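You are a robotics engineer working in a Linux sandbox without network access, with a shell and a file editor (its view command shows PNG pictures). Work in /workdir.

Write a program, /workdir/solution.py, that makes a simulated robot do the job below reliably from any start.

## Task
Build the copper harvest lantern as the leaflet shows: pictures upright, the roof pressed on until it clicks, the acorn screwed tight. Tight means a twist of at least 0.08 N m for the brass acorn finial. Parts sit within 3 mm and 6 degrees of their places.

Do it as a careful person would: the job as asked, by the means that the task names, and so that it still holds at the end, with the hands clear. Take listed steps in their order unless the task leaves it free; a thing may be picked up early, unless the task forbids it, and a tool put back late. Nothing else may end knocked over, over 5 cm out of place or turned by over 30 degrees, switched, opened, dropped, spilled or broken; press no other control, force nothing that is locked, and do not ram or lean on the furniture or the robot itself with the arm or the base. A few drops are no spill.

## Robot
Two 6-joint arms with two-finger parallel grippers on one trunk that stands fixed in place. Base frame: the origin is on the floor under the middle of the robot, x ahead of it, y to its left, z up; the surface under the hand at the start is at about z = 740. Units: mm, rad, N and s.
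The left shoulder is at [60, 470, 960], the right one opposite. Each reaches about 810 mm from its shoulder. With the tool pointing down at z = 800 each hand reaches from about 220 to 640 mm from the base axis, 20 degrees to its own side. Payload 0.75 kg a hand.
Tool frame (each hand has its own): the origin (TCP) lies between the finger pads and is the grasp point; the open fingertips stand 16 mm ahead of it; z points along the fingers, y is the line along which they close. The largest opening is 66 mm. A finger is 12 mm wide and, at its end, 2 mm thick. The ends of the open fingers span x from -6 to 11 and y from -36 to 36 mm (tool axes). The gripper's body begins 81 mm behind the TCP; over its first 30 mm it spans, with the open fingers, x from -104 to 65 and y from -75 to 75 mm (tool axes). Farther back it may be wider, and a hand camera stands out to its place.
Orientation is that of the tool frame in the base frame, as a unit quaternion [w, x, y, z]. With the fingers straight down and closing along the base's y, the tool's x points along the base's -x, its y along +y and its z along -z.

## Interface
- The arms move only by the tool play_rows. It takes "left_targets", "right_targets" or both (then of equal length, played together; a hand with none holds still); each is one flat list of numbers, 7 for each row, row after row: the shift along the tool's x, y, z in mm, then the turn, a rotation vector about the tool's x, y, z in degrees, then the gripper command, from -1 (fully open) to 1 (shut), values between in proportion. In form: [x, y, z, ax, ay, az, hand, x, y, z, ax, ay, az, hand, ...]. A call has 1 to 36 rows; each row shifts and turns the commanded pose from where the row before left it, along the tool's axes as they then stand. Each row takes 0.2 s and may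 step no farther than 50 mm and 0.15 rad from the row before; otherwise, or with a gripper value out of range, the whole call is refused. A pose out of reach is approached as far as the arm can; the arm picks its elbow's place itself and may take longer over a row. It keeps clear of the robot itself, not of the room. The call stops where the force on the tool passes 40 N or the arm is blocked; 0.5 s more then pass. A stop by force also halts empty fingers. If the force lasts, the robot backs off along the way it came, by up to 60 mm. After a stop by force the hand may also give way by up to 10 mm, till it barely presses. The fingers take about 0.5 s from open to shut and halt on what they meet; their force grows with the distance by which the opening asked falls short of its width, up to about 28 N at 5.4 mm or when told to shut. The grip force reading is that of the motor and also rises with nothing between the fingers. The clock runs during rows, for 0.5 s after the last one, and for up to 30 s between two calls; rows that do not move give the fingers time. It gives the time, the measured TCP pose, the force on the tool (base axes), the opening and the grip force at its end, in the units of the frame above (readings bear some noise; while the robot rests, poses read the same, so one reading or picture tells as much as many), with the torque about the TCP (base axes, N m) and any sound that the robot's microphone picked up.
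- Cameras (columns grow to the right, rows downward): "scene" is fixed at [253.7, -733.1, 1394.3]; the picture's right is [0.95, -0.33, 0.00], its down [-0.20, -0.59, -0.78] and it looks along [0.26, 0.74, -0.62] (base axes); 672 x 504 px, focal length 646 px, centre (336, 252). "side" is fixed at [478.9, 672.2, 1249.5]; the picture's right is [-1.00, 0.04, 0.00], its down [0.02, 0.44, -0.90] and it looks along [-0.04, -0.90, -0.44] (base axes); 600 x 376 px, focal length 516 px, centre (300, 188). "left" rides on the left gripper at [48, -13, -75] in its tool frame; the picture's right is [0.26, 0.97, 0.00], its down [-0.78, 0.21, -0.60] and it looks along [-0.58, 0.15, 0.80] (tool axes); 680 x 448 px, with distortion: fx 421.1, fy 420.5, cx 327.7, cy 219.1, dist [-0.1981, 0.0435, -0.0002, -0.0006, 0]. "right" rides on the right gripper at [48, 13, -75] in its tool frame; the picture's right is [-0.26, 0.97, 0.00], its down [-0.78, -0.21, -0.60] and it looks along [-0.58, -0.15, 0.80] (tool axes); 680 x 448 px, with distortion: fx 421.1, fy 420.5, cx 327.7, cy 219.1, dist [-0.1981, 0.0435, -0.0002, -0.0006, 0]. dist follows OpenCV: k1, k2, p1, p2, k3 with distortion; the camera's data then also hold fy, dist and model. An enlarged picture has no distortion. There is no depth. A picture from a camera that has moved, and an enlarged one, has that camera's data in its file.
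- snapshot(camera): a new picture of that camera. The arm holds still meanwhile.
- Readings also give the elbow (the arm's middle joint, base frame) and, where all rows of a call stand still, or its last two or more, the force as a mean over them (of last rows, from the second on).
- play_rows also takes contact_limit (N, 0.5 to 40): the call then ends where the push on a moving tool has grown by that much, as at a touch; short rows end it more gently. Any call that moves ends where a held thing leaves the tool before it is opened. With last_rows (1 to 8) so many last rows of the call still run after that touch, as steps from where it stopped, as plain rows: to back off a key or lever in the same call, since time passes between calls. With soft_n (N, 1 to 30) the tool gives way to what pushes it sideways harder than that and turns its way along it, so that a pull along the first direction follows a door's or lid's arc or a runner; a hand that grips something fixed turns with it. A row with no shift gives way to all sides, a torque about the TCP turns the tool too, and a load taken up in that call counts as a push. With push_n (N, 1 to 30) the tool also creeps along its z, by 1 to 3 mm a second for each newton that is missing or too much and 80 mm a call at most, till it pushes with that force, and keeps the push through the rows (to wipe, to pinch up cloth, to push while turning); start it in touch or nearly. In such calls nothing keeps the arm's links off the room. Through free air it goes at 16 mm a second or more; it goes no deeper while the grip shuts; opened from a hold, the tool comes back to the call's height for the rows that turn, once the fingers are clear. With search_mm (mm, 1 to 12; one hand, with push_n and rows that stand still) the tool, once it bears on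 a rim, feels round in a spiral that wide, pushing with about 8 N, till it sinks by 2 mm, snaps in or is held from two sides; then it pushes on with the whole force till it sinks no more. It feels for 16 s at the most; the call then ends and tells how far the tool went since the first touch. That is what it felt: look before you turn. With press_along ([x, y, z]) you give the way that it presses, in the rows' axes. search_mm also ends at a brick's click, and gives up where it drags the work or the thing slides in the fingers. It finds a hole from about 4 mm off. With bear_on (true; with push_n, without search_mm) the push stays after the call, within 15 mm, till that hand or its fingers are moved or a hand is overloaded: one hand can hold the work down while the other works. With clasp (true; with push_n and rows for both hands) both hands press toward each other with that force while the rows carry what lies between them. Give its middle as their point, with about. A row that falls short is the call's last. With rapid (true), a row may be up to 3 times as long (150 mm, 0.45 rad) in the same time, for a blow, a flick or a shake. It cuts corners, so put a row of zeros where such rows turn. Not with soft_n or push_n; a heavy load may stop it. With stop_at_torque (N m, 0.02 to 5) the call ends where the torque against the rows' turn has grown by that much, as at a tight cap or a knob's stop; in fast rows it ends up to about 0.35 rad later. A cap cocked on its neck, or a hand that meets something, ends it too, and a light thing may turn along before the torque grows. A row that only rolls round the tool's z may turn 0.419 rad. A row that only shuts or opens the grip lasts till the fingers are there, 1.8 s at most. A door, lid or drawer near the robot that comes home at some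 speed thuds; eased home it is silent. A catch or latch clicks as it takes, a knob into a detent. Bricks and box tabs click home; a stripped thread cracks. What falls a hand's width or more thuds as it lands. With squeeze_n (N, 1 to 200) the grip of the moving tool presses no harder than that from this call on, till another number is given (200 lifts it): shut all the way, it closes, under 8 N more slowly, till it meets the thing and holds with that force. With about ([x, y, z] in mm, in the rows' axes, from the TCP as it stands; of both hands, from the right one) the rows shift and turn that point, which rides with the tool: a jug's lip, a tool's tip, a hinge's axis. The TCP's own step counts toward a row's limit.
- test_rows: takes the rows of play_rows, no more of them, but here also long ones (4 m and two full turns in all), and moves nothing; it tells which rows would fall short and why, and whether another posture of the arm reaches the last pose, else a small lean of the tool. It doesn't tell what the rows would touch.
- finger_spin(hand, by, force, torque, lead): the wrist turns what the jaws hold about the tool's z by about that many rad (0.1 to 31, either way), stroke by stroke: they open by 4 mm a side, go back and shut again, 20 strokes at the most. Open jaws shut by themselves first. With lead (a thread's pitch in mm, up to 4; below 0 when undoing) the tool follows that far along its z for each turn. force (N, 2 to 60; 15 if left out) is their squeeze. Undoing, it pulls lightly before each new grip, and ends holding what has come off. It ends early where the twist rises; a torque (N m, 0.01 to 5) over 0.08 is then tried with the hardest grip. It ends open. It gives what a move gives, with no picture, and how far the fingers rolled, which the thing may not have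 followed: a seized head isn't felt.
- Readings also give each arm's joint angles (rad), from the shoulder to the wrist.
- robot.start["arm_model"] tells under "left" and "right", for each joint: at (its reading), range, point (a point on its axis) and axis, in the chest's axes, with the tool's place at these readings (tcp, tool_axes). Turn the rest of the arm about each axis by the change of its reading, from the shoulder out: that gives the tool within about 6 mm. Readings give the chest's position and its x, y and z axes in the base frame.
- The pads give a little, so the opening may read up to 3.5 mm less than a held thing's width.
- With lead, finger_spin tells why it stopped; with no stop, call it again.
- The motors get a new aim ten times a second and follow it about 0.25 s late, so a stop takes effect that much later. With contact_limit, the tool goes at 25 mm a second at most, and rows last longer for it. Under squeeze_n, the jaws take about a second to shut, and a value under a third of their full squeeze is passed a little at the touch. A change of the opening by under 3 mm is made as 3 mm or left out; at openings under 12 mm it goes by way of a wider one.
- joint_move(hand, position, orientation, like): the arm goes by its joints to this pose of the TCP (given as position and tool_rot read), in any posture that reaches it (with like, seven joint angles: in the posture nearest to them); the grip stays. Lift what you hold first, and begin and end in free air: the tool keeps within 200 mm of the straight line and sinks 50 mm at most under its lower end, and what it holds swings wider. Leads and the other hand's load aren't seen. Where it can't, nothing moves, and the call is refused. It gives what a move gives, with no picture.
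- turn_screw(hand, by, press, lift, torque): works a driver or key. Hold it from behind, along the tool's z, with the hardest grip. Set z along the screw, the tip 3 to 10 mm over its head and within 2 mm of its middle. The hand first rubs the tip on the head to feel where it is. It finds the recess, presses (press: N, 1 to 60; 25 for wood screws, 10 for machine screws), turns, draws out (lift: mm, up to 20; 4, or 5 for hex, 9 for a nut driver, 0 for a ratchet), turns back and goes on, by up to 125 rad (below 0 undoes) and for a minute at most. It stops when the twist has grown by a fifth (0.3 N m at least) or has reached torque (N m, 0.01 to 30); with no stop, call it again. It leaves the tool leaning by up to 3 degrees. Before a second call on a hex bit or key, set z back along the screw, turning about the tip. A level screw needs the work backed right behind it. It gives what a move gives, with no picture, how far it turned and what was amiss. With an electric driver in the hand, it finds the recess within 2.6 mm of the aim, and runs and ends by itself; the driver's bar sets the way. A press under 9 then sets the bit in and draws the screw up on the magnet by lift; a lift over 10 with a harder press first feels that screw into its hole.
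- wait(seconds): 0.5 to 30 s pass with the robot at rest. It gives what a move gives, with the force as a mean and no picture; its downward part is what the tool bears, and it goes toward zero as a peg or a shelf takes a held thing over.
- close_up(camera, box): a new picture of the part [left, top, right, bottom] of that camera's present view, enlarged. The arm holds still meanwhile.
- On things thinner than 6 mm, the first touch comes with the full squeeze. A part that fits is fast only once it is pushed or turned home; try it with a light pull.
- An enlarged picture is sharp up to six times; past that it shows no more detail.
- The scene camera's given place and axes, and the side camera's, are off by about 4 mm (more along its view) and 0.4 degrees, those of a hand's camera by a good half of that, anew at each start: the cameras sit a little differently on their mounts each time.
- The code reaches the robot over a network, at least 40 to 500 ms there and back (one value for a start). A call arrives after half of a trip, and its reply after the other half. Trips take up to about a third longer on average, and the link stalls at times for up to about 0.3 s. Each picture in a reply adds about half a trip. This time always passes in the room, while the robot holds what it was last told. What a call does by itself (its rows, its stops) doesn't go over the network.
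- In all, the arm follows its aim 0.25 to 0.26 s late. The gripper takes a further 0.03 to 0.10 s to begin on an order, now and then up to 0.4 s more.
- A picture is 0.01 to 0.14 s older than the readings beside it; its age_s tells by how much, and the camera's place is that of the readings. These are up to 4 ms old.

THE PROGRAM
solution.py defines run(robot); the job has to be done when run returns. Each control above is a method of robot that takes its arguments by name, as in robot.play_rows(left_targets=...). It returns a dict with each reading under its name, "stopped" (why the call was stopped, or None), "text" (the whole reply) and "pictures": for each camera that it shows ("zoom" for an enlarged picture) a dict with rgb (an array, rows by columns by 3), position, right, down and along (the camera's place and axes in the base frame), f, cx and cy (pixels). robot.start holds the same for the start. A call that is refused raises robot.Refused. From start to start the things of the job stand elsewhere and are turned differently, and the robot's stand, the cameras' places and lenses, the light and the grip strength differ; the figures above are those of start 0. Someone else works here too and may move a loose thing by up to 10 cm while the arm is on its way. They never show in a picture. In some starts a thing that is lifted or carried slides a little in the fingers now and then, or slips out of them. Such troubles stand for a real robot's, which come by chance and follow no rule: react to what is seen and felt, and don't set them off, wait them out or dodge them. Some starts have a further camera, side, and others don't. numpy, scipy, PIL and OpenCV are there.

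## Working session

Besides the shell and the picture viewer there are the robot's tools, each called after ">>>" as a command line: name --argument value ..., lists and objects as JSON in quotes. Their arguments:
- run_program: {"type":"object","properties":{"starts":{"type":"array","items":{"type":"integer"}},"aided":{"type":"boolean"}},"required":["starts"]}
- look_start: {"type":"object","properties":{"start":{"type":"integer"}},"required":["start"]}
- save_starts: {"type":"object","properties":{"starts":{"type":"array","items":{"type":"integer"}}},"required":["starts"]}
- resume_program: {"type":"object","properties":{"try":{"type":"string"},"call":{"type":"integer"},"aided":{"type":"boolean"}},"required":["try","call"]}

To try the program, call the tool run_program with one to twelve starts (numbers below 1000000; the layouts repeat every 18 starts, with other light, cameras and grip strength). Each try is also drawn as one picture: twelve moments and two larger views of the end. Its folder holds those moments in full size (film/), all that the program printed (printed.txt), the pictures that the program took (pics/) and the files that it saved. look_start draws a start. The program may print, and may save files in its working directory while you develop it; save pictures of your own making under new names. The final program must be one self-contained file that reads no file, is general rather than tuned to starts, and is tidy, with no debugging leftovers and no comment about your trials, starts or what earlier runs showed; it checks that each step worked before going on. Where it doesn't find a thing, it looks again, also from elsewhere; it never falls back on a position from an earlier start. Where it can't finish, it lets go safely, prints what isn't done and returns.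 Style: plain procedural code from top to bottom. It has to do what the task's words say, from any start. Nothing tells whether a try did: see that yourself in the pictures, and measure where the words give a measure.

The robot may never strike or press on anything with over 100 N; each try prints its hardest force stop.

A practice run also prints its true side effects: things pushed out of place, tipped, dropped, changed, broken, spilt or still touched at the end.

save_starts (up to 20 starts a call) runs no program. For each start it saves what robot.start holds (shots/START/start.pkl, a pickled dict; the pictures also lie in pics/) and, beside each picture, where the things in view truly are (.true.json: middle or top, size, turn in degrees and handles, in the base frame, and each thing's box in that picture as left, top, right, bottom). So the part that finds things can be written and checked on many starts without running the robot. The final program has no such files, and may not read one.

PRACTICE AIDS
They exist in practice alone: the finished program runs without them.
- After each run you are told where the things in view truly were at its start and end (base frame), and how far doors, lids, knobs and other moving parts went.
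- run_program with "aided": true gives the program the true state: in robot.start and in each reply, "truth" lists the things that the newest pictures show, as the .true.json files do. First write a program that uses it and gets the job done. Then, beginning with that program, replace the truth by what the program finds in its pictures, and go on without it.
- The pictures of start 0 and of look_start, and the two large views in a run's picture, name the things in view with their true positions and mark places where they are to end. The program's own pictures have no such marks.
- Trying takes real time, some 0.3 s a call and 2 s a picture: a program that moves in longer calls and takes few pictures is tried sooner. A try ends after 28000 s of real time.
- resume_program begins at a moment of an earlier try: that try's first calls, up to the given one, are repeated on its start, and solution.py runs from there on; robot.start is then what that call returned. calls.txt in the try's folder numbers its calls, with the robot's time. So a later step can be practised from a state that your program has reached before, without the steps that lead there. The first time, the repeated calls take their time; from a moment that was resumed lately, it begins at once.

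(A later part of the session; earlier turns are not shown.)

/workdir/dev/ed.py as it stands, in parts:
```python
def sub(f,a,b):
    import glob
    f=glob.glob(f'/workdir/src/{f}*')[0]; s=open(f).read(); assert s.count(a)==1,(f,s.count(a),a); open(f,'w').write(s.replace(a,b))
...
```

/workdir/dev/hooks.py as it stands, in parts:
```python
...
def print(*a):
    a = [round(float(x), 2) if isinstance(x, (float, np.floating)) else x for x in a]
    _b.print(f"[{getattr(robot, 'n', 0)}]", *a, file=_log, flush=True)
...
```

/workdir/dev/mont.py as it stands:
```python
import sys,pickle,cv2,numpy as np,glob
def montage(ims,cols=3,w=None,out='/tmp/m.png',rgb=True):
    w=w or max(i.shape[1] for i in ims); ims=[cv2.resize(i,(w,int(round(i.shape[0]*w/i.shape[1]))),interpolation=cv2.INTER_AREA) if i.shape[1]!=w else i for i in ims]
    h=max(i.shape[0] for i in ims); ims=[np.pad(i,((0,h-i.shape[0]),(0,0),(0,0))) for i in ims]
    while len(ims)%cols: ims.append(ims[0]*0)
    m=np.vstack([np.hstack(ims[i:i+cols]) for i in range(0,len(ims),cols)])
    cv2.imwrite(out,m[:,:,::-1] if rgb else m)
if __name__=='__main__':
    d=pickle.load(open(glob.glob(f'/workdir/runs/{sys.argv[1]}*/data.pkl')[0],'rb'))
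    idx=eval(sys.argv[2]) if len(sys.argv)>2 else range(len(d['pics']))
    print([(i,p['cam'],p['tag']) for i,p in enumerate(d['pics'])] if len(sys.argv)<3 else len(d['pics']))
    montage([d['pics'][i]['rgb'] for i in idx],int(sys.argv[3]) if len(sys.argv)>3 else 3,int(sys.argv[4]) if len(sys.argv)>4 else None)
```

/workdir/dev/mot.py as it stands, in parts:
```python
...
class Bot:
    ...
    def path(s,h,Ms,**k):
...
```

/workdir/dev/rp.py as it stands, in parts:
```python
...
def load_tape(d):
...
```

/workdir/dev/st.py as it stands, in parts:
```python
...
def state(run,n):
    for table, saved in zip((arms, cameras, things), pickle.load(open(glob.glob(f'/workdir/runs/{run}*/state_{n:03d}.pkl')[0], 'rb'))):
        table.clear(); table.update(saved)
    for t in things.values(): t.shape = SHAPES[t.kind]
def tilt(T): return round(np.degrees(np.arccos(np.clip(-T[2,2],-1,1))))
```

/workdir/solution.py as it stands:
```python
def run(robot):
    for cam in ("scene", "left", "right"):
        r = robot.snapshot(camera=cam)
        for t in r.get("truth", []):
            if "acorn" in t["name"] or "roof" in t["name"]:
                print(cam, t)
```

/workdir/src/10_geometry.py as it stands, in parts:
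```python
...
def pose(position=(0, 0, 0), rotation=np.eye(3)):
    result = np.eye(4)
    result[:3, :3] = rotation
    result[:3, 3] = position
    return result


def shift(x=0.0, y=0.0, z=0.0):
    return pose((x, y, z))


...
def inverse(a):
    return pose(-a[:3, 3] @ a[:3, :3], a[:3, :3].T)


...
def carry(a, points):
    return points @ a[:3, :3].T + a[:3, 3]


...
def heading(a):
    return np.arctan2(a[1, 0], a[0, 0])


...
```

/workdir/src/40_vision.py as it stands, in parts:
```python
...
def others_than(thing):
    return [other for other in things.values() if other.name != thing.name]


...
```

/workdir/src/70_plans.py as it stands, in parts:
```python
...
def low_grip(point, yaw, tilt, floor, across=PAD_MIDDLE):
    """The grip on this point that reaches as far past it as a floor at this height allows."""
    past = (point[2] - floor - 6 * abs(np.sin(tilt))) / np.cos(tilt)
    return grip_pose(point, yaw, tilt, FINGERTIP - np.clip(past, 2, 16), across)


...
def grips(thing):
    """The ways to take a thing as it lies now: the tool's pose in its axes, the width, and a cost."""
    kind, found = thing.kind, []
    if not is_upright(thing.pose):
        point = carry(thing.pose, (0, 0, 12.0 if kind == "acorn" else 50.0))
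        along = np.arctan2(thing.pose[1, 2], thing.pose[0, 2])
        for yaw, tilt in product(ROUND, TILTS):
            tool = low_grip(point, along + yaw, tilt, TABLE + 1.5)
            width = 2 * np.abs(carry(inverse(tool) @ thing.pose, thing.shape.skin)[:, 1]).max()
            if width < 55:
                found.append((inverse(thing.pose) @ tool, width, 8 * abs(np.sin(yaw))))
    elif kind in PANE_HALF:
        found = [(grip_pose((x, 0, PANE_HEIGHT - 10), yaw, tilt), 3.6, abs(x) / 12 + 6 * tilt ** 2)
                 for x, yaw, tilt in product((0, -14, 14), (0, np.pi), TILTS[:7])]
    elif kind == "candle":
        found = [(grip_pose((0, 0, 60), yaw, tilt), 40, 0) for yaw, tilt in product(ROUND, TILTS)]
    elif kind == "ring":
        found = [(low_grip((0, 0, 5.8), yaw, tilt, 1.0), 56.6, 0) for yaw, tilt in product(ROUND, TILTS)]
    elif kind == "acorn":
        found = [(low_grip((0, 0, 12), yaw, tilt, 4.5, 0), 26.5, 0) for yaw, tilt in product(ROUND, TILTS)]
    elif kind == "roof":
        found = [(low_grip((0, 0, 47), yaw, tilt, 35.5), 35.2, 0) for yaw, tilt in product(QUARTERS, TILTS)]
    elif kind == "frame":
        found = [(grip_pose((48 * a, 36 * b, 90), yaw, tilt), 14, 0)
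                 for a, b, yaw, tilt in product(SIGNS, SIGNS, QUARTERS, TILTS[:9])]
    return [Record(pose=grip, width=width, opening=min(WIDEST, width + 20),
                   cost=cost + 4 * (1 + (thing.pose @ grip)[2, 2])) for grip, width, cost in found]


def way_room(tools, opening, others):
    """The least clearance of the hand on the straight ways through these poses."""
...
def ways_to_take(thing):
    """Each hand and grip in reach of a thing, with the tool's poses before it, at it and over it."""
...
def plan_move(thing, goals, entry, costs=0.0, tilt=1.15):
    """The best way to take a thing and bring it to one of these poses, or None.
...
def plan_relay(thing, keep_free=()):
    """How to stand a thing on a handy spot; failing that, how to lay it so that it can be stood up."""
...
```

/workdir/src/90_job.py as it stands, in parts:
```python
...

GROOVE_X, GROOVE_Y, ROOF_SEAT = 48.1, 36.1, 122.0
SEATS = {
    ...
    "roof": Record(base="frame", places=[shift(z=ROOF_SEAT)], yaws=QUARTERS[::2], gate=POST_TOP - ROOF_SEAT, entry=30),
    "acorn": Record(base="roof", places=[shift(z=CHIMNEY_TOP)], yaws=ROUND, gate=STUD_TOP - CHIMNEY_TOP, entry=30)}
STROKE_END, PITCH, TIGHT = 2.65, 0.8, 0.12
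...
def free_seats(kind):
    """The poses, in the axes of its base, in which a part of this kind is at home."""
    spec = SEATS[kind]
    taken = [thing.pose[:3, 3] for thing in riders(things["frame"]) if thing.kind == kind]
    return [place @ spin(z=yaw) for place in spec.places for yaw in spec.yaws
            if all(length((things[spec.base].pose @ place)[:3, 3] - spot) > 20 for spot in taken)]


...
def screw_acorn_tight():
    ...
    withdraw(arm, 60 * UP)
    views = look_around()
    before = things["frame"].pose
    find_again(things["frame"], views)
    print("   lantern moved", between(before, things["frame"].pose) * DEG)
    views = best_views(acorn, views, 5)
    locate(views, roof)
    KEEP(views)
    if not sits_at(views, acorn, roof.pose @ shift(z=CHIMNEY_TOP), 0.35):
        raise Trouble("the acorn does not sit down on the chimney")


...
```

```bash
cd /workdir && cat src/75_tracking.py src/80_handling.py
```

```text
# ---------------------------------------------------------------- keeping track of the things

IN_HAND = ([2, 0.7, 2], [0.008, 0.04, 0.008])
COARSE, FINE = (8, 5, 3.5, 2.5, 1.5, 1.2), (2.5, 1.5, 1.2)
SIDE_STEPS = {"hand": {0: (3.5, 7, 11), 2: (3.5, 7, 11), 3: (0.016,), 4: (0.05, 0.13)},
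              "holder": {0: (3.5, 7, 11), 3: (0.035, 0.07)},
              "table": {0: (3,), 1: (3,)}, "lantern": {0: (3,), 1: (3,), 2: (3,)}}


def place_at(thing, place):
    for rider in riders(thing):
        rider.pose = place @ inverse(thing.pose) @ rider.pose
    thing.pose = place


def refit(views, loose, reaches=COARSE):
    """Fits things to the views, each as far as the table, a slot or a hand leaves it free."""
    before, hands = [thing.pose for thing in loose], [arm for arm in arms.values() if arm.load is not None]
    for thing in loose:
        loosen_resting(thing)
    for arm in hands:
        loosen(arm.load, IN_HAND, tool_pose(arm))
    fit(views, loose, reaches=reaches)
    for thing, old, new in zip(loose, before, [thing.pose for thing in loose]):
        thing.pose = old
        place_at(thing, new)
    for arm in hands:
        arm.load.held = inverse(tool_pose(arm)) @ arm.load.pose


def views_of(points, names):
    """Enlarged pictures of these points from those of the cameras that can see them."""
    views = []
    for name in names:
        view = present_view(name)
        seen = in_picture(view, pixels(view, points))
        for arm in arms.values():
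            if arm.name != name:
                seen &= ~blocked(arm_balls(arm, arm.q, arm.opening), view.pose[:3, 3], points)
        if seen.mean() > 0.3:
            views.append(close_up(name, points))
    return views


def locate(views, thing):
    """Fits a thing to the views. As a fit may catch on a parallel edge, it tries the neighbouring ones too."""
    def trial(place, reaches=FINE):
        copies = [copy_of(view) for view in views]
        place_at(thing, place)
        refit(copies, [thing], reaches)
        hits, total = evidence(copies, thing)
        return Record(pose=thing.pose, share=hits / total, merit=hits ** 2 / total)

    best = trial(thing.pose)
    steps = [thing.pivot @ motion(sign * size * np.eye(6)[axis]) @ inverse(thing.pivot) for sign in SIGNS
             for axis, sizes in SIDE_STEPS[thing.where].items() for size in sizes]
    while best.share < 0.88:
        rival = max([trial(best.pose, COARSE)] + [trial(step @ best.pose) for step in steps], key=lambda one: one.merit)
        NOTE(f"{best.share:.2f} {rival.merit / (best.merit + 1e-9):.2f}")
        if rival.merit < 1.1 * best.merit + 1:
            break
        best = rival
    place_at(thing, best.pose)
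    refit(views, [thing], FINE)


def measure_load(arm, views, base=None):
    """Measures how a thing lies in the fingers, where it may have slid, and where its base is."""
    CASE("load", views, arm.name, base and base.name)
    thing, start = arm.load, arm.load.pose
    if base is not None:
        before = base.pose
        locate(views, base)
        print("   base", between(before, base.pose) * DEG, support(views, base), NOTES())
        expect_seen(views, base)
    locate(views, thing)
    refit(views, [thing] if base is None else [base, thing], FINE)
    print("   load", between(start, thing.pose) * DEG, support(views, thing), *[f"{v.camera.name} {support([v], thing):.2f}" for v in views], NOTES())
    KEEP(views)


def lose_track(thing):
    """Notes that a thing has to be sought anew, and with it the holder or the frame that it was in."""
    if thing.where == "lantern":
        things["frame"].astray, thing.seat = True, inverse(things["frame"].pose) @ thing.pose
    elif thing.where == "holder":
        things["holder"].astray = True
    thing.where, thing.astray = "table", True


def expect_seen(views, thing):
    """Raises the alarm if the views ought to show a thing and do not."""
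    hits, total = evidence(views, thing)
    if total > 30 and max(agreement(views, [thing]), hits / total) < FAIR:
        KEEP(views)
        lose_track(thing)
        raise Trouble(f"the {thing.name} is not where it was")


def sits_at(views, thing, place, least):
    """Whether the views show a part at this place in the lantern, with at least this support."""
    trial = Record(**{**vars(thing), "pose": place, "where": "lantern"})
    locate(views, trial)
    print("   seated", thing.name, between(place, trial.pose) * DEG, support(views, trial), NOTES())
    return alike(thing.shape, place, trial.pose, 2.5, 0.07) and support(views, trial) > least


def with_riders(thing):
    """A stand-in for a thing together with all that rides on it."""
    solids = [solid(carry(inverse(thing.pose) @ rider.pose, one.corners)) for rider in riders(thing) for one in rider.shape.bulk]
    group = moved(thing, thing.pose)
    if solids:
        group.shape = make_shape(thing.shape.solids + solids, thing.shape.colour, 1)
    return group


def empty_slots():
    taken = [pane.pose[:3, 3] for pane in riders(things["holder"])]
    slots = [things["holder"].pose @ shift(0, y, SLOT_FLOOR) for y in SLOTS]
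    return [slot for slot in slots if all(length(slot[:3, 3] - spot) > 25 for spot in taken)]


def find_again(thing, views):
    """Seeks a thing, with what rides on it, on the table, in the holder's slots and in its seat."""
    group, carried = with_riders(thing), riders(thing)
    for rider in carried:
        del things[rider.name]
    found = [(*try_places(group, [thing.pose, *likely_places(group, views)], views), "table")]
    if thing.kind in PANE_HALF:
        found += [(*try_places(thing, [slot], views, IN_SLOT, slot), "holder") for slot in empty_slots()]
    things.update({rider.name: rider for rider in carried})
    if thing.seat is not None:
        place = things["frame"].pose @ thing.seat
        found.append((GOOD * sits_at(best_views(moved(thing, place), views), thing, place, FAIR), place, "lantern"))
    quality, place, where = max(found, key=lambda one: one[0])
    print("   find again", thing.name, quality, place[:3, 3], where)
    if quality > FAIR:
        if thing.shape.turns == 2 and is_upright(place) and place[:3, 0] @ thing.pose[:3, 0] < 0:
            place = place @ spin(z=np.pi)
        place_at(thing, place)
        thing.where, thing.astray = where, False


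def is_gone(thing, views):
    """Whether the views ought to show a thing that stands on the table, and do not."""
    in_sight = sum((m.weight * m.outer).sum() for m in match_all(views, [thing], 2.6))
    quality = try_places(thing, [thing.pose], views, pivot=pose(middle(thing)))[0]
    NOTE(f"{thing.name[:5]} {in_sight:.0f} {quality:.2f}")
    return in_sight > 20 and quality < 0.35 * in_sight / (in_sight + 6)


def check_table():
    """Makes sure that the things are still where they were, and seeks those that are not."""
    views = [snapshot(name) for name in fixed_cameras()]
    for thing in things.values():
        thing.astray = thing.astray or (thing.where == "table" and is_gone(thing, views))
    print("   table:", NOTES())
    views = []
    for turn in TURNS:
        astray = [thing for thing in things.values() if thing.astray]
        if astray:
            views += look_around(turn)
            for thing in sorted(astray, key=lambda thing: (thing.kind not in ("frame", "holder"), -thing.shape.radius)):
                find_again(thing, views)
    for thing in things.values():
        if thing.astray:
            raise Trouble(f"the {thing.name} is not to be found")


def watch_postures(arm, points):
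    """Postures from which the hand's camera has these points in view, the best first."""
    centre, tools, costs = points.mean(0), [], []
    for bearing, height, distance, roll in product(ROUND, np.radians([12, 25, 40]), (230, 290, 370, 470),
                                                   np.radians([0, 45, -45, 90, -90, 180])):
        camera = pose(centre) @ spin(z=bearing) @ spin(x=-np.pi / 2 - height) @ spin(z=np.pi + roll) @ shift(z=-distance)
        tools.append(camera @ inverse(arm.mount))
        costs.append(distance / 80 + abs(height - 0.4))
    postures = joints_for(arm, np.array(tools))
    costs = costs + strain(postures) + 0.3 * np.abs(postures - arm.q).max(1)
    return [(costs[k], postures[k]) for k in np.argsort(costs) if costs[k] < np.inf]


def post_watch(arm, points, busy):
    """Places a hand to watch these points, across the scene camera's view and clear of the other hand's busy poses."""
    busy, centre, best = joints_for(arm.other, np.array(busy)), points.mean(0), (np.inf, arm.rest)
    balls = arm_balls(arm.other, busy[0], arm.other.opening)
    around = [thing for thing in standing() if length(middle(thing)[:2] - centre[:2]) > 70]
    for cost, q in watch_postures(arm, points):
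        if cost > best[0]:
            break
        tool = tool_pose(arm, q)
        eye = (tool @ arm.mount)[:3, 3]
        if min(arm_gap(arm, q, other_q) for other_q in busy) > 30 and hand_clearance(tool, WIDEST, things.values()) > 25:
            cost += 8 * (blocked(balls, eye, points) | hidden_by(around, eye, points)).mean()
            cost += 1.5 * (unit((eye - centre)[:2]) @ unit((cameras["scene"].eye - centre)[:2])) ** 2
            best = min(best, (cost, q), key=lambda choice: choice[0])
    if np.abs(best[1] - arm.q).max() > 0.1:
        travel(arm, best[1])


# ---------------------------------------------------------------- taking, sliding and setting down

def make_way(arm, tools):
    """Sends the other arm to rest if it is in the way of these tool poses."""
    if min(arm_gap(arm, q, arm.other.q) for q in joints_for(arm, np.array(tools))) < 25:
        go_to_rest(arm.other)


def look_at(arm, thing):
    """Corrects a thing's pose with the hand's own camera and with the others that can see it."""
    others = [name for name in cameras if name != arm.name]
    views, before = [snapshot(arm.name)] + views_of(carry(thing.pose, thing.shape.skin), others), thing.pose
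    CASE("look", views, arm.name, thing.name)
    locate(views, thing)
    print("   look", thing.name, between(before, thing.pose) * DEG, agreement(views, [thing]), support(views, thing), len(views), NOTES())
    expect_seen(views, thing)


def shut_on(arm, thing, width):
    set_jaws(arm, 0)
    pause()
    if not max(1.5, width - 6) < arm.opening < width + 3:
        print("   opening", arm.opening, width)
        lose_track(thing)
        raise Trouble(f"the {thing.name} is not between the fingers")


def take_hold(plan):
    """Goes to a thing in two stages, with a look after each, and shuts the fingers on it."""
    arm, thing, grip = plan.arm, plan.thing, plan.grip
    make_way(arm, [plan.near, plan.take, plan.above])
    travel(arm, joints_for(arm, plan.near))
    look_at(arm, thing)
    arm.asked, close = grip.opening, thing.pose @ grip.pose @ shift(z=-32)
    expect_free(slide(arm, close))
    settle(arm, close, 1.2)
    look_at(arm, thing)
    take = thing.pose @ grip.pose
    expect_free(slide(arm, take, 8))
    settle(arm, take, 0.8)
    shut_on(arm, thing, grip.width)
    miss = between(tool_pose(arm), take)
    print("   took", arm.opening, miss * DEG)
    thing.held, thing.width = motion(miss * (1, 0, 1, 0, 1, 0)) @ inverse(grip.pose), arm.opening
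    thing.taken_at, thing.where, arm.load = thing.pose, "hand", thing


def pick_up(plan):
    if plan.thing.where != "hand":
        take_hold(plan)
        arm, take = plan.arm, tool_pose(plan.arm)
        expect_free(slide(arm, shift(z=20) @ take, 7))
        expect_free(slide(arm, pose(take[:3, 3] - plan.take[:3, 3]) @ plan.above))


def holding(arm, place):
    """The tool's pose at which what it holds has this pose."""
    return place @ inverse(arm.load.held)


def let_go(arm, where, gap=12.0):
    ease_off(arm)
    arm.load.where, arm.load = where, None
    set_jaws(arm, arm.opening + gap)
    pause()


def withdraw(arm, step):
    """Takes the open hand away by this step, straight at first, and then opens it wide."""
    expect_free(slide(arm, pose(22 * unit(step)) @ tool_pose(arm), 8))
    expect_free(slide(arm, stand_off(arm, tool_pose(arm), step - 22 * unit(step))[0]))
    set_jaws(arm, WIDEST)


def drag(plan, base):
    """Slides the frame by one of its posts, or the holder by one of its panes."""
    arm, handle = plan.arm, plan.thing
    print("drag", base.name, arm.name, np.array(plan.shifts).round().tolist(), plan.cost)
    make_way(arm, [pose(step) @ plan.take for step in plan.shifts] + [plan.leave])
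    where = handle.where
    take_hold(plan)
    take = tool_pose(arm)
    try:
        for step in plan.shifts:
            expect_free(slide(arm, pose(step) @ take, 12, free=False))
    finally:
        way = (tool_pose(arm) - take)[:3, 3] * (1, 1, 0)
        let_go(arm, where, 16)
        handle.pose = handle.taken_at
        place_at(base, pose(way) @ base.pose)
    withdraw(arm, -APPROACH * take[:3, 2])
    look_at(arm, base)


def set_down(plan, where="table"):
    """Stands what the hand holds at the plan's goal."""
    arm, thing = plan.arm, plan.thing
    make_way(arm, [shift(z=height) @ holding(arm, plan.goal) for height in (0, plan.entry)])
    travel(arm, joints_for(arm, holding(arm, shift(z=plan.entry) @ plan.goal)))
    measure_load(arm, views_of(carry(thing.pose, thing.shape.skin), cameras))
    hover = holding(arm, shift(z=6 if where == "table" else 20) @ plan.goal)
    expect_free(slide(arm, hover, 12))
    settle(arm, hover, 1.0 if where == "table" else 0.4, thing.held[2, 3])
    expect_free(slide(arm, holding(arm, shift(z=-3) @ plan.goal), 3, free=False))
    print("   set down", between(plan.goal, thing.pose) * DEG)
    let_go(arm, where, 16)
    thing.pose = pose(np.r_[thing.pose[:2, 3], plan.goal[2, 3]], plan.goal[:3, :3])
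    withdraw(arm, -APPROACH * tool_pose(arm)[:3, 2])
    look_at(arm, thing)


def move_aside(thing, keep_free=()):
    """Stands a thing on a free and handy spot, or a pane in an empty slot."""
    pane = thing.kind in PANE_HALF
    if pane:
        plan = plan_move(thing, [slot @ spin(z=yaw) for slot in empty_slots() for yaw in (0, np.pi)], PANE_HEIGHT + 12)
    else:
        plan = plan_relay(thing, keep_free)
    if plan is None:
        raise Trouble(f"no hand can move the {thing.name}")
    print("aside", thing.name, plan.arm.name, TILT(plan.take), TILT(plan.goal @ plan.grip.pose), plan.goal[:3, 3], plan.cost)
    pick_up(plan)
    set_down(plan, "holder" if pane else "table")


def recover():
    """After trouble: notes what has been lost, and takes the hands up and clear of the things."""
    pause()
    for arm in arms.values():
        if has_lost(arm):
            lose_track(arm.load)
            arm.load.pose, arm.load = arm.load.taken_at, None
        if arm.load is None and arm.asked == 0:
            ease_off(arm)
            set_jaws(arm, arm.opening + 16)
        for _ in range(8):
            up, cost = stand_off(arm, tool_pose(arm), 20 * UP)
            if clearance(arm, arm.q) > 15 or np.isinf(cost) or line(arm, tool_pose(arm), up, 8) is None:
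                break
            slide(arm, up, 8, free=False)
        if arm.load is None:
            set_jaws(arm, WIDEST)
```

```bash
cd /workdir && cat dev/ed.py dev/st.py dev/keep.py dev/hooks.py dev/build.py; ls runs | tail -12; ls runs/026_start3 | head -50 | tr '\n' ' '
```

```text
def sub(f,a,b):
    import glob
    f=glob.glob(f'/workdir/src/{f}*')[0]; s=open(f).read(); assert s.count(a)==1,(f,s.count(a),a); open(f,'w').write(s.replace(a,b))
def func(f,name,new):
    """replace top-level function"""
    import glob,re
    f=glob.glob(f'/workdir/src/{f}*')[0]; s=open(f).read()
    m=re.search(rf'^def {name}\(.*?(?=^\S|\Z)',s[:],re.S|re.M)
    # body ends at the next top-level statement
    start=m.start(); rest=s[start:]; lines=rest.split('\n'); k=1
    while k<len(lines) and (not lines[k] or lines[k][0] in ' )'): k+=1
    end=start+len('\n'.join(lines[:k]))+(1 if k<len(lines) else 0)
    open(f,'w').write(s[:start]+(new.strip('\n')+'\n\n\n' if new.strip() else '')+s[end:])
from rp import *
def state(run,n):
    for table, saved in zip((arms, cameras, things), pickle.load(open(glob.glob(f'/workdir/runs/{run}*/state_{n:03d}.pkl')[0], 'rb'))):
        table.clear(); table.update(saved)
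    for t in things.values(): t.shape = SHAPES[t.kind]
def tilt(T): return round(np.degrees(np.arccos(np.clip(-T[2,2],-1,1))))
def KEEP(views):
    ims=[]
    for v in views:
        im=(v.rgb-12).clip(0,255).astype(np.uint8).copy()
        for t in things.values():
            o=outline(v,t)
            for u,k in zip(pixels(v,carry(t.pose,o.points)),o.outer): cv2.circle(im,tuple(np.round(u*8).astype(int)),9,(0,255,0) if k else (0,255,255),-1,cv2.LINE_AA,3)
        s=min(480/im.shape[1],400/im.shape[0]); im=cv2.resize(im,None,fx=s,fy=s,interpolation=cv2.INTER_AREA)
        ims.append(np.pad(im,((0,400-im.shape[0]),(0,480-im.shape[1]),(0,0))))
    if ims: cv2.imwrite(f"fit_{robot.n:03d}.jpg",np.hstack(ims)[...,::-1])
DEG = np.array([1, 1, 1, 57.3, 57.3, 57.3])
def TILT(T): return int(round(np.degrees(np.arccos(np.clip(-T[2,2],-1,1)))))
_notes=[]
def NOTE(s): _notes.append(s)
def NOTES(): s=' | '.join(_notes); _notes.clear(); return s
def SAVE(k): print('STEP',k,STEPS[k][0]); save_state()
def CASE(kind, views, *names):
    save_state(f'state_{robot.n:03d}.pkl'); open('cases.txt','a').write(repr((kind, robot.n, [v.n for v in views], names))+'\n')


# ---------------------------------------------------------------- development only
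import pickle as _pickle, time as _time, traceback as _tb
class _Tape:
    def __init__(s, r): s.r = r; s.start = r.start; s.Refused = r.Refused; s.f = open('tape.pkl', 'wb'); s.n = 0; s.put('start', {}, r.start)
    def put(s, name, kw, reply):
        reply = dict(reply)
        if 'pictures' in reply:
            reply['pictures'] = {k: {**p, 'rgb': None} for k, p in reply['pictures'].items()}
        reply.pop('truth', None); _pickle.dump((name, {k: (len(v) if k.endswith('targets') else v) for k, v in kw.items()}, reply), s.f); s.f.flush()
    def __getattr__(s, name):
        def call(**kw):
            s.n += 1
            try: reply = getattr(s.r, name)(**kw)
            except s.Refused as e: s.put(name, kw, {'refused': str(e)}); raise
            s.put(name, kw, reply); return reply
        return call
_run = run
import builtins as _b
_log = open('log.txt', 'a') if not os.environ.get('NOLOG') else None
def print(*a):
    a = [round(float(x), 2) if isinstance(x, (float, np.floating)) else x for x in a]
    _b.print(f"[{getattr(robot, 'n', 0)}]", *a, file=_log, flush=True)
def run(r):
    np.set_printoptions(precision=2, suppress=True, linewidth=200)
    cv2.setNumThreads(1); t = _time.process_time()
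    try: _run(r if type(r).__name__ == 'Replay' else _Tape(r))
    except Exception as e: print(_tb.format_exc()); _b.print('CRASH', repr(e)[:150])
    print('cpu', round(_time.process_time() - t))
def save_state(path=None):
    import copy
    keep = [(c, c.wide) for c in cameras.values()]; shapes = [(t, t.shape) for t in things.values()]
    for c, w in keep: c.wide = Record(camera=c, given=w.given, focal=w.focal, centre=w.centre, size=w.size)
    for t, _ in shapes: t.shape = None
    _pickle.dump((arms, cameras, things), open(path or f'state_{robot.n:03d}.pkl', 'wb'))
    for c, w in keep: c.wide = w
    for t, s in shapes: t.shape = s
def load_state(r, run, n):
    global robot
    import glob
    robot = r
    for table, saved in zip((arms, cameras, things), _pickle.load(open(glob.glob(f'/workdir/runs/{run}*/state_{n:03d}.pkl')[0], 'rb'))):
        table.clear(); table.update(saved)
    for t in things.values(): t.shape = SHAPES[t.kind]
_make_view = make_view
def make_view(name, picture):
    v = _make_view(name, picture); v.n = getattr(robot, 'n', 0); return v
import glob,sys
parts=[open(f).read() for f in sorted(glob.glob('/workdir/src/[0-9]*.py'))]
s=''.join(parts)
if 'final' not in sys.argv:
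    extra=[open('/workdir/dev/'+a+'.py').read() for a in sys.argv[1:]]
    s='import os; os.environ["OMP_NUM_THREADS"]=os.environ["OPENBLAS_NUM_THREADS"]="1"\n'+s+''.join(extra)+open('/workdir/dev/hooks.py').read()
open('/workdir/solution.py','w').write(s); print(len(s.splitlines()),'lines')
020_start0
021_start0
022_start0
023_start0
024_start0
025_start1
025_start2
026_start1
026_start3
026_start4
026_start5
027_start5
calls.txt cases.txt film film.png log.txt pics printed.txt solution.py state_033.pkl state_039.pkl state_043.pkl state_058.pkl state_065.pkl state_070.pkl tape.pkl 
```

```bash
cd /workdir && cat > /tmp/e.py <<'E'
import sys; sys.path.insert(0,'/workdir/dev')
from ed import *
sub('90','GROOVE_X, GROOVE_Y, ROOF_SEAT = 48.1, 36.1, 122.0','GROOVE_X, GROOVE_Y, ROOF_SEAT, ACORN_SEAT = 48.1, 36.1, 122.0, 58.5')
sub('90','places=[shift(z=CHIMNEY_TOP)], yaws=ROUND, gate=STUD_TOP - CHIMNEY_TOP, entry=30)','places=[shift(z=ACORN_SEAT)], yaws=ROUND, gate=STUD_TOP - ACORN_SEAT, entry=28)')
sub('90','roof.pose @ shift(z=CHIMNEY_TOP), 0.35)','roof.pose @ shift(z=ACORN_SEAT), 0.35)')
E
python3 /tmp/e.py; cat runs/026_start3/log.txt | cut -c1-220; cat dev/rp.py; cat dev/replay.py
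```

```text
[33] STEP 0 bring the frame near
[35]    table: frame 230 0.96 | roof 300 0.95 | holde 124 0.88 | candl 137 0.81 | ring 150 0.91 | acorn 74 0.86
[35] frame right [-0.  0. -0.] inf 1.64 [array([333.  ,  80.44]), array([280., -30.])] []
[35] drag frame left [[0.0, 0.0, 0.0], [-53.0, -110.0, 0.0]] 0.6
[39]    look frame [-0.29 -0.19  0.03 -0.04 -0.01  0.01] 0.96 0.81 3 0.81 1.02
[43]    look frame [-0.02 -0.07  0.06 -0.02 -0.01 -0.02] 0.95 0.82 3 0.82 1.00
[47]    took 13.9 [-0.63 -0.4  -1.04  0.02  0.02  0.22]
[58]    look frame [-0.86 -1.38 -0.17 -0.    0.02  1.2 ] 0.92 0.78 3 0.54 2.05 | 0.78 1.00
[58] frame right [-0.  0. -0.] 0.87 0.89 [array([290.45, -22.56]), array([280., -30.])] []
[58] STEP 1 set the candle in its socket
[60]    table: frame 175 0.93 | roof 300 0.96 | holde 124 0.89 | candl 137 0.81 | ring 152 0.88 | acorn 74 0.89
[60] candle right 10 2.63
[65]    look candle [-1.37 -0.61 -0.07 -0.   -0.04 -2.25] 0.85 0.76 3 0.76 1.01
[70]    look candle [ 0.46  0.58  0.13 -0.02 -0.04 -0.42] 0.8 0.74 4 0.73 1.05
[77]    took 38.6 [ 0.45  0.36 -0.19  0.2   0.08 -0.09]
[79] Trouble: a move was stopped: stopped in row 6 (right hand): the held thing left the tool; the commanded pose is now the measured one.
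[86]    table: frame 240 0.93 | roof 242 0.88 | holde 124 0.89 | ring 154 0.88 | acorn 36 0.73
[117]    seated candle [-1.66  2.18 -5.17 -0.41 -0.36  0.06] 0.26 0.12 1.55 | 0.15 2.98 | 0.26 0.79
[117]    find again candle 0.83 [ 555.29 -147.74  759.97] table
[117] Trouble: no hand can move the candle.
[122]    table: frame 172 0.94 | roof 306 0.95 | holde 124 0.88 | candl 76 0.77 | ring 150 0.91 | acorn 74 0.90
[122] Trouble: no hand can move the candle.
[127]    table: frame 174 0.93 | roof 307 0.95 | holde 124 0.87 | candl 76 0.76 | ring 149 0.90 | acorn 74 0.89
[127] Trouble: no hand can move the candle.
[132]    table: frame 173 0.93 | roof 307 0.95 | holde 124 0.87 | candl 76 0.76 | ring 145 0.90 | acorn 74 0.89
[132] Trouble: no hand can move the candle.
[135] Giving up: no hand can move the candle.
[135] Not done: set the candle in its socket; lay the berry ring over the candle; bring the panes in reach; slide the first pumpkin pane in; slide the second pumpkin pane in; slide the first leaf pane in; put the holder 
[135] cpu 30
"""offline replay helpers"""
import os; os.environ["OMP_NUM_THREADS"]=os.environ["OPENBLAS_NUM_THREADS"]="1"
import glob,pickle,sys,time,json
for f in sorted(glob.glob('/workdir/src/[0-9]*.py')): exec(compile(open(f).read(),f,'exec'))
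cv2.setNumThreads(1)
np.set_printoptions(precision=2,suppress=True,linewidth=200)
from mont import montage
from kin import truth
class End(Exception): pass
def run_dir(d): return d if '/' in d else sorted(glob.glob(f'/workdir/runs/{d}*'))[0]
def load_pic(f): return {**json.load(open(f[:-3]+'json')),'rgb':cv2.imread(f)[...,::-1].copy()}
def load_tape(d):
    d=run_dir(d); f=open(d+'/tape.pkl','rb'); out=[]
    while True:
        try: out.append(pickle.load(f))
        except Exception: break
    files=sorted(glob.glob(d+'/pics/*.png'),key=lambda f:int(os.path.basename(f).split('_')[0]))
    for _,_,reply in out:
        for k,p in reply.get('pictures',{}).items():
            f=next((f for f in files if k in os.path.basename(f)),None)
            if f: files.remove(f)
            p['file']=f
    return out
def decode(reply):
    if 'pictures' in reply: reply={**reply,'pictures':{k:{**p,'rgb':cv2.imread(p['file'])[...,::-1].copy()} for k,p in reply['pictures'].items()}}
    return reply
def old_survey(st):
    d=f'/workdir/runs/01{2+(st>8)}_start{st}'
    meet_robot(Record(start=pickle.load(open(f'/workdir/shots/{st}/start.pkl','rb'))))
    fs=[f for f in sorted(glob.glob(d+'/pics/*.png')) if '/000_' not in f]
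    vs=[make_view(f.split('_')[-1][:-4],load_pic(f)) for f in fs]
    return [v for v in vs if v.camera.name not in arms],[v for v in vs if v.camera.name in arms]
class Replay:
    replay=True
    class Refused(Exception): pass
    def __init__(s,d,stop=None): s.t=load_tape(d); s.n=0; s.start=decode(s.t[0][2]); s.stop=stop
    def __getattr__(s,name):
        def call(**kw):
            s.n+=1
            if s.n>=len(s.t) or s.n==s.stop: raise End('end of tape')
            nm,k,reply=s.t[s.n]
            if nm!=name: raise End(f'call {s.n}: tape has {nm}, asked {name}')
            if 'refused' in reply: raise s.Refused(reply['refused'])
            return decode(reply)
        return call
def draw(view,shown=None,scale=1):
    im=cv2.resize((view.rgb-12).clip(0,255).astype(np.uint8),None,fx=scale,fy=scale,interpolation=cv2.INTER_CUBIC)
    for t in (things.values() if shown is None else shown):
        o=outline(view,t)
        for u,k in zip(pixels(view,carry(t.pose,o.points)),o.outer): cv2.circle(im,tuple(np.round(((u+.5)*scale-.5)*8).astype(int)),5,(0,255,0) if k else (0,255,255),-1,cv2.LINE_AA,3)
    return im
"""replay a run offline with the present solution.py: python3 replay.py RUN [stop]; leaves S = its namespace"""
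import sys,os; sys.path.insert(0,'/workdir/dev')
import rp
def replay(run,stop=None,patch=None):
    os.makedirs('/tmp/rep',exist_ok=True); os.chdir('/tmp/rep'); open('log.txt','w')
    S={}; exec(compile(open('/workdir/solution.py').read(),'solution.py','exec'),S)
    if patch: patch(S)
    S['run'](rp.Replay(run,stop)); return S
if __name__=='__main__':
    S=replay(sys.argv[1],int(sys.argv[2]) if len(sys.argv)>2 else None)
    S['save_state'](rp.run_dir(sys.argv[1])+f"/state_{S['robot'].n:03d}.pkl"); print(S['robot'].n)
```

View /workdir/runs/026_start3/film.png

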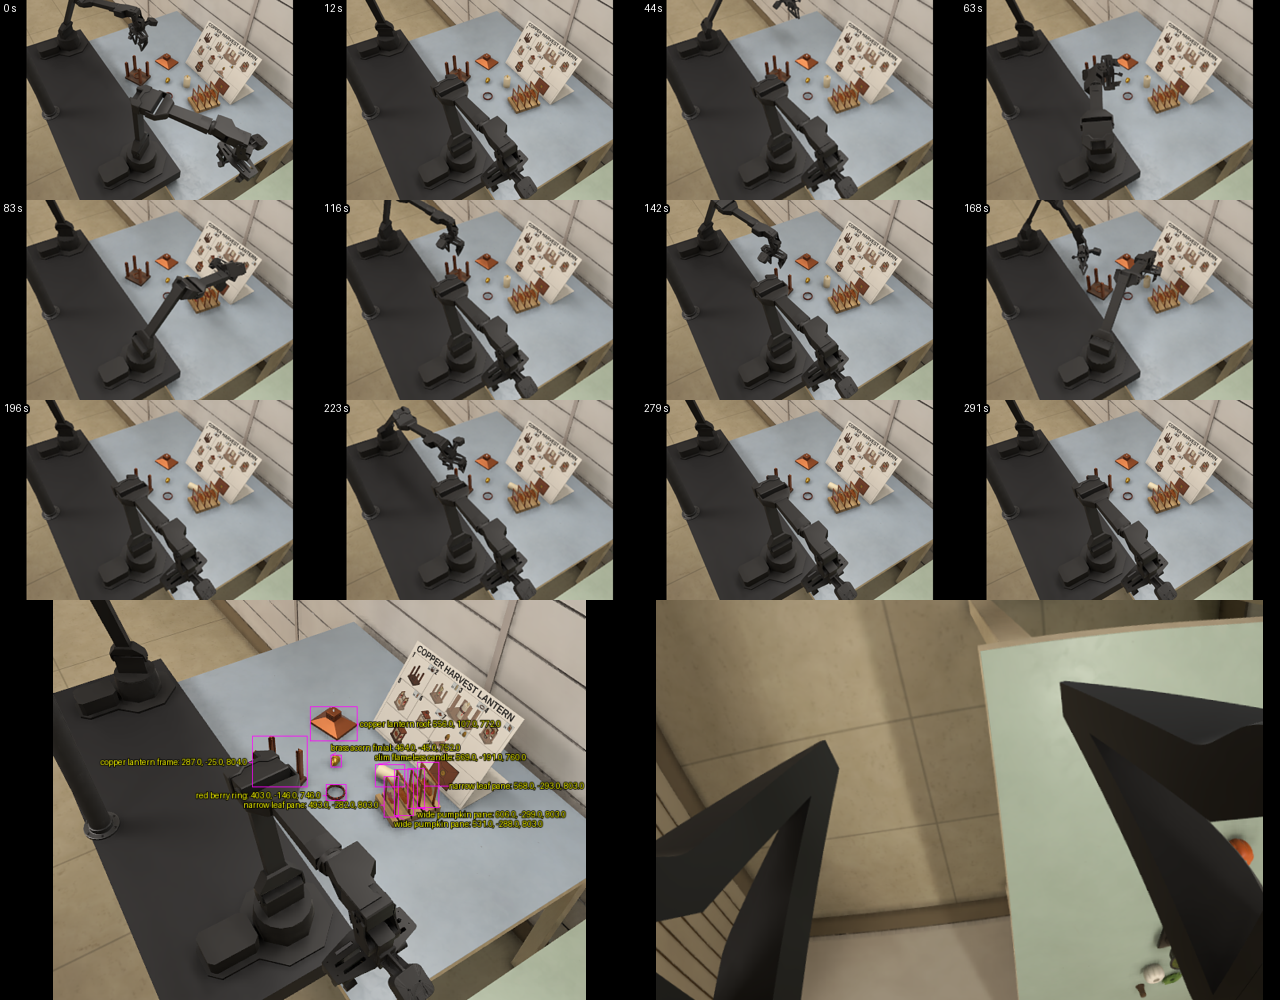

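```bash
cd /workdir && sed -n 70,90p runs/026_start3/calls.txt | cut -c1-200; cat > /tmp/a.py <<'E'
import sys; sys.path.insert(0,'/workdir/dev')
from rp import *
t=load_tape('026_start3')
for n in range(74,84): print(n,t[n][0],t[n][2]['text'][:700].replace('\n',' | '));print()
E
python3 /tmp/a.py | cut -c1-420
```

```text
70 160.8 s close_up
71 163.3 s play_rows
72 164.6 s play_rows
73 165.9 s play_rows
74 167.1 s play_rows
75 168.4 s play_rows
76 170.1 s play_rows
77 171.3 s wait
78 173.1 s play_rows
79 175.3 s play_rows
80 176.5 s wait
81 177.5 s play_rows
82 178.8 s play_rows
83 180.0 s play_rows
84 181.9 s play_rows
85 182.1 s snapshot
86 182.3 s snapshot
87 188.9 s play_rows
88 196.4 s play_rows
89 196.6 s snapshot
90 196.8 s snapshot
74 play_rows time_s: 167.1 | left_position: [261.0, 96.9, 838.7] | left_tool_rot: [-0.118, 0.162, 0.791, -0.578] | left_contact_force: [-0.3, -0.8, -1.1] | left_torque: [0.05, -0.04, 0.04] | left_gripper_width: 65.7 | left_grip_force: 0.0 | left_joint angles: [0.623, 0.6, 0.0, 2.128, 1.644, 1.201, -1.136] | left_elbow: [237.2, 342.2, 1174.1] | right_position: [545.0, -133.2, 797.9] | right_tool_rot: [0.069, -0.34, 0.

75 play_rows time_s: 168.4 | left_position: [261.0, 96.9, 838.7] | left_tool_rot: [-0.118, 0.162, 0.791, -0.578] | left_contact_force: [-0.1, -0.7, 0.0] | left_torque: [0.01, -0.04, 0.03] | left_gripper_width: 65.7 | left_grip_force: 0.1 | left_joint angles: [0.623, 0.6, 0.0, 2.128, 1.644, 1.201, -1.136] | left_elbow: [237.2, 342.2, 1174.1] | right_position: [546.9, -131.8, 799.4] | right_tool_rot: [0.075, -0.34, 0.9

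76 play_rows time_s: 170.1 | left_position: [261.0, 96.9, 838.7] | left_tool_rot: [-0.118, 0.162, 0.791, -0.578] | left_contact_force: [0.6, -0.1, -0.5] | left_mean force: [0.15, -0.18, -0.87] | left_torque: [0.03, 0.0, 0.05] | left_gripper_width: 65.7 | left_grip_force: 0.1 | left_joint angles: [0.623, 0.6, 0.0, 2.128, 1.644, 1.201, -1.136] | left_elbow: [237.2, 342.2, 1174.1] | right_position: [546.9, -131.4, 799.7

77 wait time_s: 171.3 | left_position: [261.0, 96.9, 838.7] | left_tool_rot: [-0.118, 0.162, 0.791, -0.578] | left_contact_force: [-1.0, -0.3, -0.9] | left_mean force: [-0.22, -0.18, -0.48] | left_torque: [0.0, 0.0, 0.01] | left_gripper_width: 65.7 | left_grip_force: 0.0 | left_joint angles: [0.623, 0.6, 0.0, 2.128, 1.644, 1.201, -1.136] | left_elbow: [237.2, 342.2, 1174.1] | right_position: [546.9, -131.4, 799.7] | 

78 play_rows time_s: 173.1 | left_position: [261.1, 96.9, 838.7] | left_tool_rot: [-0.118, 0.162, 0.791, -0.578] | left_contact_force: [0.2, -0.2, -1.5] | left_torque: [0.01, -0.04, 0.0] | left_gripper_width: 65.7 | left_grip_force: 0.1 | left_joint angles: [0.623, 0.6, 0.0, 2.128, 1.644, 1.201, -1.136] | left_elbow: [237.2, 342.2, 1174.1] | right_position: [545.8, -131.3, 815.8] | right_tool_rot: [0.072, -0.34, 0.93

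79 play_rows time_s: 175.3 | left_position: [261.1, 96.9, 838.8] | left_tool_rot: [-0.118, 0.162, 0.791, -0.578] | left_contact_force: [-0.1, -0.6, -0.8] | left_torque: [0.01, -0.03, 0.04] | left_gripper_width: 65.7 | left_grip_force: 0.1 | left_joint angles: [0.623, 0.6, 0.0, 2.128, 1.644, 1.201, -1.136] | left_elbow: [237.2, 342.2, 1174.1] | right_position: [546.3, -129.0, 860.6] | right_tool_rot: [0.076, -0.362, 0

80 wait time_s: 176.5 | left_position: [261.1, 96.9, 838.8] | left_tool_rot: [-0.118, 0.162, 0.791, -0.578] | left_contact_force: [0.1, 0.5, -1.2] | left_mean force: [-0.21, -0.38, -0.36] | left_torque: [0.07, -0.03, 0.06] | left_gripper_width: 65.7 | left_grip_force: 0.2 | left_joint angles: [0.623, 0.6, 0.0, 2.128, 1.644, 1.201, -1.136] | left_elbow: [237.2, 342.2, 1174.1] | right_position: [546.3, -129.0, 860.6] |

81 play_rows time_s: 177.5 | left_position: [261.1, 96.9, 838.8] | left_tool_rot: [-0.118, 0.162, 0.791, -0.578] | left_contact_force: [-0.2, -0.9, -1.0] | left_mean force: [0.36, -0.36, -0.66] | left_torque: [-0.01, -0.02, 0.03] | left_gripper_width: 65.7 | left_grip_force: 0.0 | left_joint angles: [0.623, 0.6, 0.0, 2.128, 1.644, 1.201, -1.136] | left_elbow: [237.2, 342.2, 1174.1] | right_position: [546.3, -129.0, 8

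82 play_rows time_s: 178.8 | left_position: [261.1, 96.9, 838.8] | left_tool_rot: [-0.118, 0.162, 0.791, -0.578] | left_contact_force: [0.4, -0.3, -0.5] | left_mean force: [0.13, 0.31, -0.35] | left_torque: [0.01, -0.01, 0.01] | left_gripper_width: 65.7 | left_grip_force: 0.0 | left_joint angles: [0.623, 0.6, 0.0, 2.128, 1.644, 1.201, -1.136] | left_elbow: [237.2, 342.2, 1174.1] | right_position: [546.9, -128.5, 867.

83 play_rows time_s: 180.0 | left_position: [261.1, 96.9, 838.8] | left_tool_rot: [-0.118, 0.162, 0.791, -0.578] | left_contact_force: [0.3, 0.9, -0.8] | left_mean force: [-0.22, -0.07, -0.6] | left_torque: [-0.01, -0.05, 0.03] | left_gripper_width: 65.7 | left_grip_force: 0.1 | left_joint angles: [0.623, 0.599, 0.0, 2.128, 1.644, 1.201, -1.136] | left_elbow: [237.2, 342.2, 1174.1] | right_position: [547.3, -127.9, 8
```

```bash
cd /workdir && cp runs/026_start3/solution.py solution.py && time python3 dev/replay.py 026_start3 118 && python3 dev/build.py keep && cat > /tmp/a.py <<'E'
import sys; sys.path.insert(0,'/workdir/dev')
from st import *
state('026_start3',118)
for t in things.values(): print(t.name,t.where,t.pose[:3,3],t.pose[:3,2],round(np.degrees(heading(t.pose))))
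c=things['candle']
ws=list(ways_to_take(c)); print(len(grips(c)),len(ws))
for w in sorted(ws,key=lambda w:w.cost)[:25]:
    print(w.arm.name,round(w.cost,1),tilt(w.take),w.take[:3,2],round(w.grip.width),round(way_room([w.near,w.take,shift(z=20)@w.take,w.above],w.grip.opening,others_than(c)),1))
E
python3 /tmp/a.py; ls -la --time-style=full-iso runs/026_start*/log.txt runs/026_start*/solution.py | cut -c30-
```

```text
CRASH End('end of tape')
118
2204 lines
frame table [290.45 -22.56 740.25] [-0.  0.  1.] 115
roof table [560.12 109.   740.05] [0. 0. 1.] 105
holder table [ 554.54 -290.39  739.95] [-0. -0.  1.] -99
first wide pane holder [ 535.36 -287.41  747.84] [-0.03  0.    1.  ] -99
second wide pane holder [ 610.46 -298.73  748.2 ] [-0.03  0.    1.  ] -98
first narrow pane holder [ 498.07 -281.47  747.8 ] [-0.03  0.    1.  ] -99
second narrow pane holder [ 572.84 -293.25  747.82] [-0.03  0.    1.  ] -99
candle table [ 555.29 -147.74  759.97] [ 0.39 -0.92 -0.  ] 166
ring table [ 406.55 -144.3   739.64] [0. 0. 1.] 3
acorn table [482.33 -33.63 754.64] [-0.82 -0.56 -0.12] 35
30 11
right 2.7 10 [-0.07  0.16 -0.98] 40 0.0
right 2.7 10 [-0.07  0.16 -0.98] 40 -2.0
right 3.1 0 [ 0. -0. -1.] 40 2.0
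right 3.1 20 [-0.13  0.32 -0.94] 40 2.0
right 3.2 0 [-0.  0. -1.] 40 2.0
right 3.3 20 [-0.13  0.32 -0.94] 40 2.0
right 4.7 10 [ 0.07 -0.16 -0.98] 40 2.0
right 4.9 30 [-0.19  0.46 -0.87] 40 -2.0
right 5.0 10 [ 0.07 -0.16 -0.98] 40 2.8
right 5.2 30 [-0.19  0.46 -0.87] 40 -2.0
right 7.6 20 [ 0.13 -0.32 -0.94] 40 0.0
00 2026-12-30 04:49:45.324081036 +0000 runs/026_start1/log.txt
78 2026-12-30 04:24:43.729864251 +0000 runs/026_start1/solution.py
77 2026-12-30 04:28:10.696026430 +0000 runs/026_start3/log.txt
78 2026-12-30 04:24:41.674416931 +0000 runs/026_start3/solution.py
44 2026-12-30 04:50:48.976083720 +0000 runs/026_start4/log.txt
78 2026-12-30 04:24:44.161181199 +0000 runs/026_start4/solution.py
29 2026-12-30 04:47:37.968075664 +0000 runs/026_start5/log.txt
78 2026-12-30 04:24:43.830604103 +0000 runs/026_start5/solution.py
real	0m33.790s
user	0m33.085s
sys	0m0.444s
```

```bash
cd /workdir && cat > /tmp/e.py <<'E'
import sys; sys.path.insert(0,'/workdir/dev')
from ed import *
sub('70','''        point = carry(thing.pose, (0, 0, 12.0 if kind == "acorn" else 50.0))
        along = np.arctan2(thing.pose[1, 2], thing.pose[0, 2])
        for yaw, tilt in product(ROUND, TILTS):
            tool = low_grip(point, along + yaw, tilt, TABLE + 1.5)
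''','''        along = np.arctan2(thing.pose[1, 2], thing.pose[0, 2])
        for height, yaw, tilt in product([12] if kind == "acorn" else (55, 35, 14), ROUND, TILTS):
            tool = low_grip(carry(thing.pose, (0, 0, height)), along + yaw, tilt, TABLE + 1.5)
''')
E
python3 /tmp/e.py; cat >> /tmp/a.py <<'E'
t0=time.time(); p=plan_relay(c); print(time.time()-t0, p and (p.arm.name,p.cost,tilt(p.take),p.goal[:3,3],p.goal[:3,2],inverse(p.grip.pose)[:3,3],p.room))
if p:
    c.pose=p.goal; t0=time.time(); p=plan_relay(c); print(time.time()-t0, p and (p.arm.name,p.cost,tilt(p.take),tilt(p.goal@p.grip.pose),p.goal[:3,3],p.goal[:3,2],p.grip.pose[:3,3],p.room))
    p=plan_move(c,[things['frame'].pose@s for s in free_seats('candle')],126,tilt=.8); print(p and (p.arm.name,p.cost,tilt(p.take),tilt(p.goal@p.grip.pose),p.goal[:3,3],p.goal[:3,2],p.grip.pose[:3,3],p.room))
E
python3 /tmp/a.py | tail -22; grep -h -B3 "left the" runs/02[56]_start*/log.txt | cut -c1-150
```

```text
right 3.1 0 [-0.  0. -1.] 40 2.8
right 3.1 20 [-0.13  0.32 -0.94] 40 2.0
right 3.2 20 [-0.13  0.32 -0.94] 40 2.0
right 3.2 20 [-0.13  0.32 -0.94] 40 2.0
right 3.2 20 [-0.13  0.32 -0.94] 40 2.0
right 3.2 10 [-0.07  0.16 -0.98] 40 2.0
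right 3.3 20 [-0.13  0.32 -0.94] 40 2.0
right 3.3 10 [-0.07  0.16 -0.98] 40 7.1
right 3.5 0 [ 0. -0. -1.] 40 -0.8
right 3.7 0 [-0.  0. -1.] 40 8.0
right 4.1 30 [-0.19  0.46 -0.87] 40 -2.0
right 4.3 30 [-0.19  0.46 -0.87] 40 -2.0
right 4.4 0 [ 0. -0. -1.] 40 2.0
right 4.5 30 [-0.19  0.46 -0.87] 40 -2.0
right 4.5 10 [ 0.07 -0.16 -0.98] 40 0.0
right 4.7 0 [-0.  0. -1.] 40 8.0
right 4.7 30 [-0.19  0.46 -0.87] 40 -2.0
right 4.7 10 [ 0.07 -0.16 -0.98] 40 2.0
right 5.1 30 [-0.19  0.46 -0.87] 40 -2.0
1.140019416809082 ('right', np.float64(7.823107711204567), 0, array([ 368.  , -261.18,  760.  ]), array([-0.5 ,  0.87,  0.  ]), array([-32.5,  -0. ,  -0. ]), np.float64(7.9655694754159185))
0.4844799041748047 ('right', np.float64(5.624410185414105), 30, 60, array([ 350., -230.,  740.]), array([0., 0., 1.]), array([-1.25,  0.  , 52.83]), np.float32(6.0))
None
[659] aside acorn right 50 47 [ 560. -290.  740.] 11.07
[661]    look acorn [-0.23 -1.35  1.7   0.45 -0.    0.05] 0.78 0.76
[665]    took 25.8 [ 0.08 -0.49 -0.26  0.23 -0.24  0.19]
[666] Trouble: a move was stopped: stopped in row 6 (right hand): the held thing left the tool; the commanded pose is now the measured one.
--
[1062]    stroke 57.9 [0.44 0.47 0.42 0.42 0.35 0.33 0.41 0.36 0.38 0.31 0.44 0.31 0.36 0.32] [-0.68  0.74 80.36]
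[1084]    stroke 63.4 [0.29 0.46 0.45 0.23 0.34 0.41 0.42 0.39 0.52 0.31 0.42 0.38 0.25 0.25 0.22] [-2.1   1.5  77.61]
[1109]    stroke 68.72 [0.44 0.25 0.41 0.26 0.45 0.41 0.13 0.35 0.38 0.53 0.33 0.26 0.38 0.26] [-4.08  2.03 76.97]
[1130] Trouble: a move was stopped: stopped in row 5 (right hand): the held thing left the tool; the commanded pose is now the measured one.
--
[627]    look acorn [-0.67  0.24  0.28  0.01 -0.    0.03] 0.75 0.68 4 0.69 1.10
[631]    look acorn [-0.37 -0.26  0.43  0.01 -0.   -1.43] 0.77 0.68 3 0.67 1.31 | 0.76 1.00
[638]    took 25.8 [ 0.68  0.22  0.07  0.2   0.13 -0.07]
[640] Trouble: a move was stopped: stopped in row 4 (right hand): the held thing left the tool; the commanded pose is now the measured one.
--
[65]    look candle [-1.37 -0.61 -0.07 -0.   -0.04 -2.25] 0.85 0.76 3 0.76 1.01
[70]    look candle [ 0.46  0.58  0.13 -0.02 -0.04 -0.42] 0.8 0.74 4 0.73 1.05
[77]    took 38.6 [ 0.45  0.36 -0.19  0.2   0.08 -0.09]
[79] Trouble: a move was stopped: stopped in row 6 (right hand): the held thing left the tool; the commanded pose is now the measured one.
```

```bash
cd /workdir && python3 dev/build.py keep; df -h /workdir | tail -1; du -sh runs
```

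```text
2203 lines
/dev/vda        252G  2.9G   79G   4% /
1.5G	runs
```

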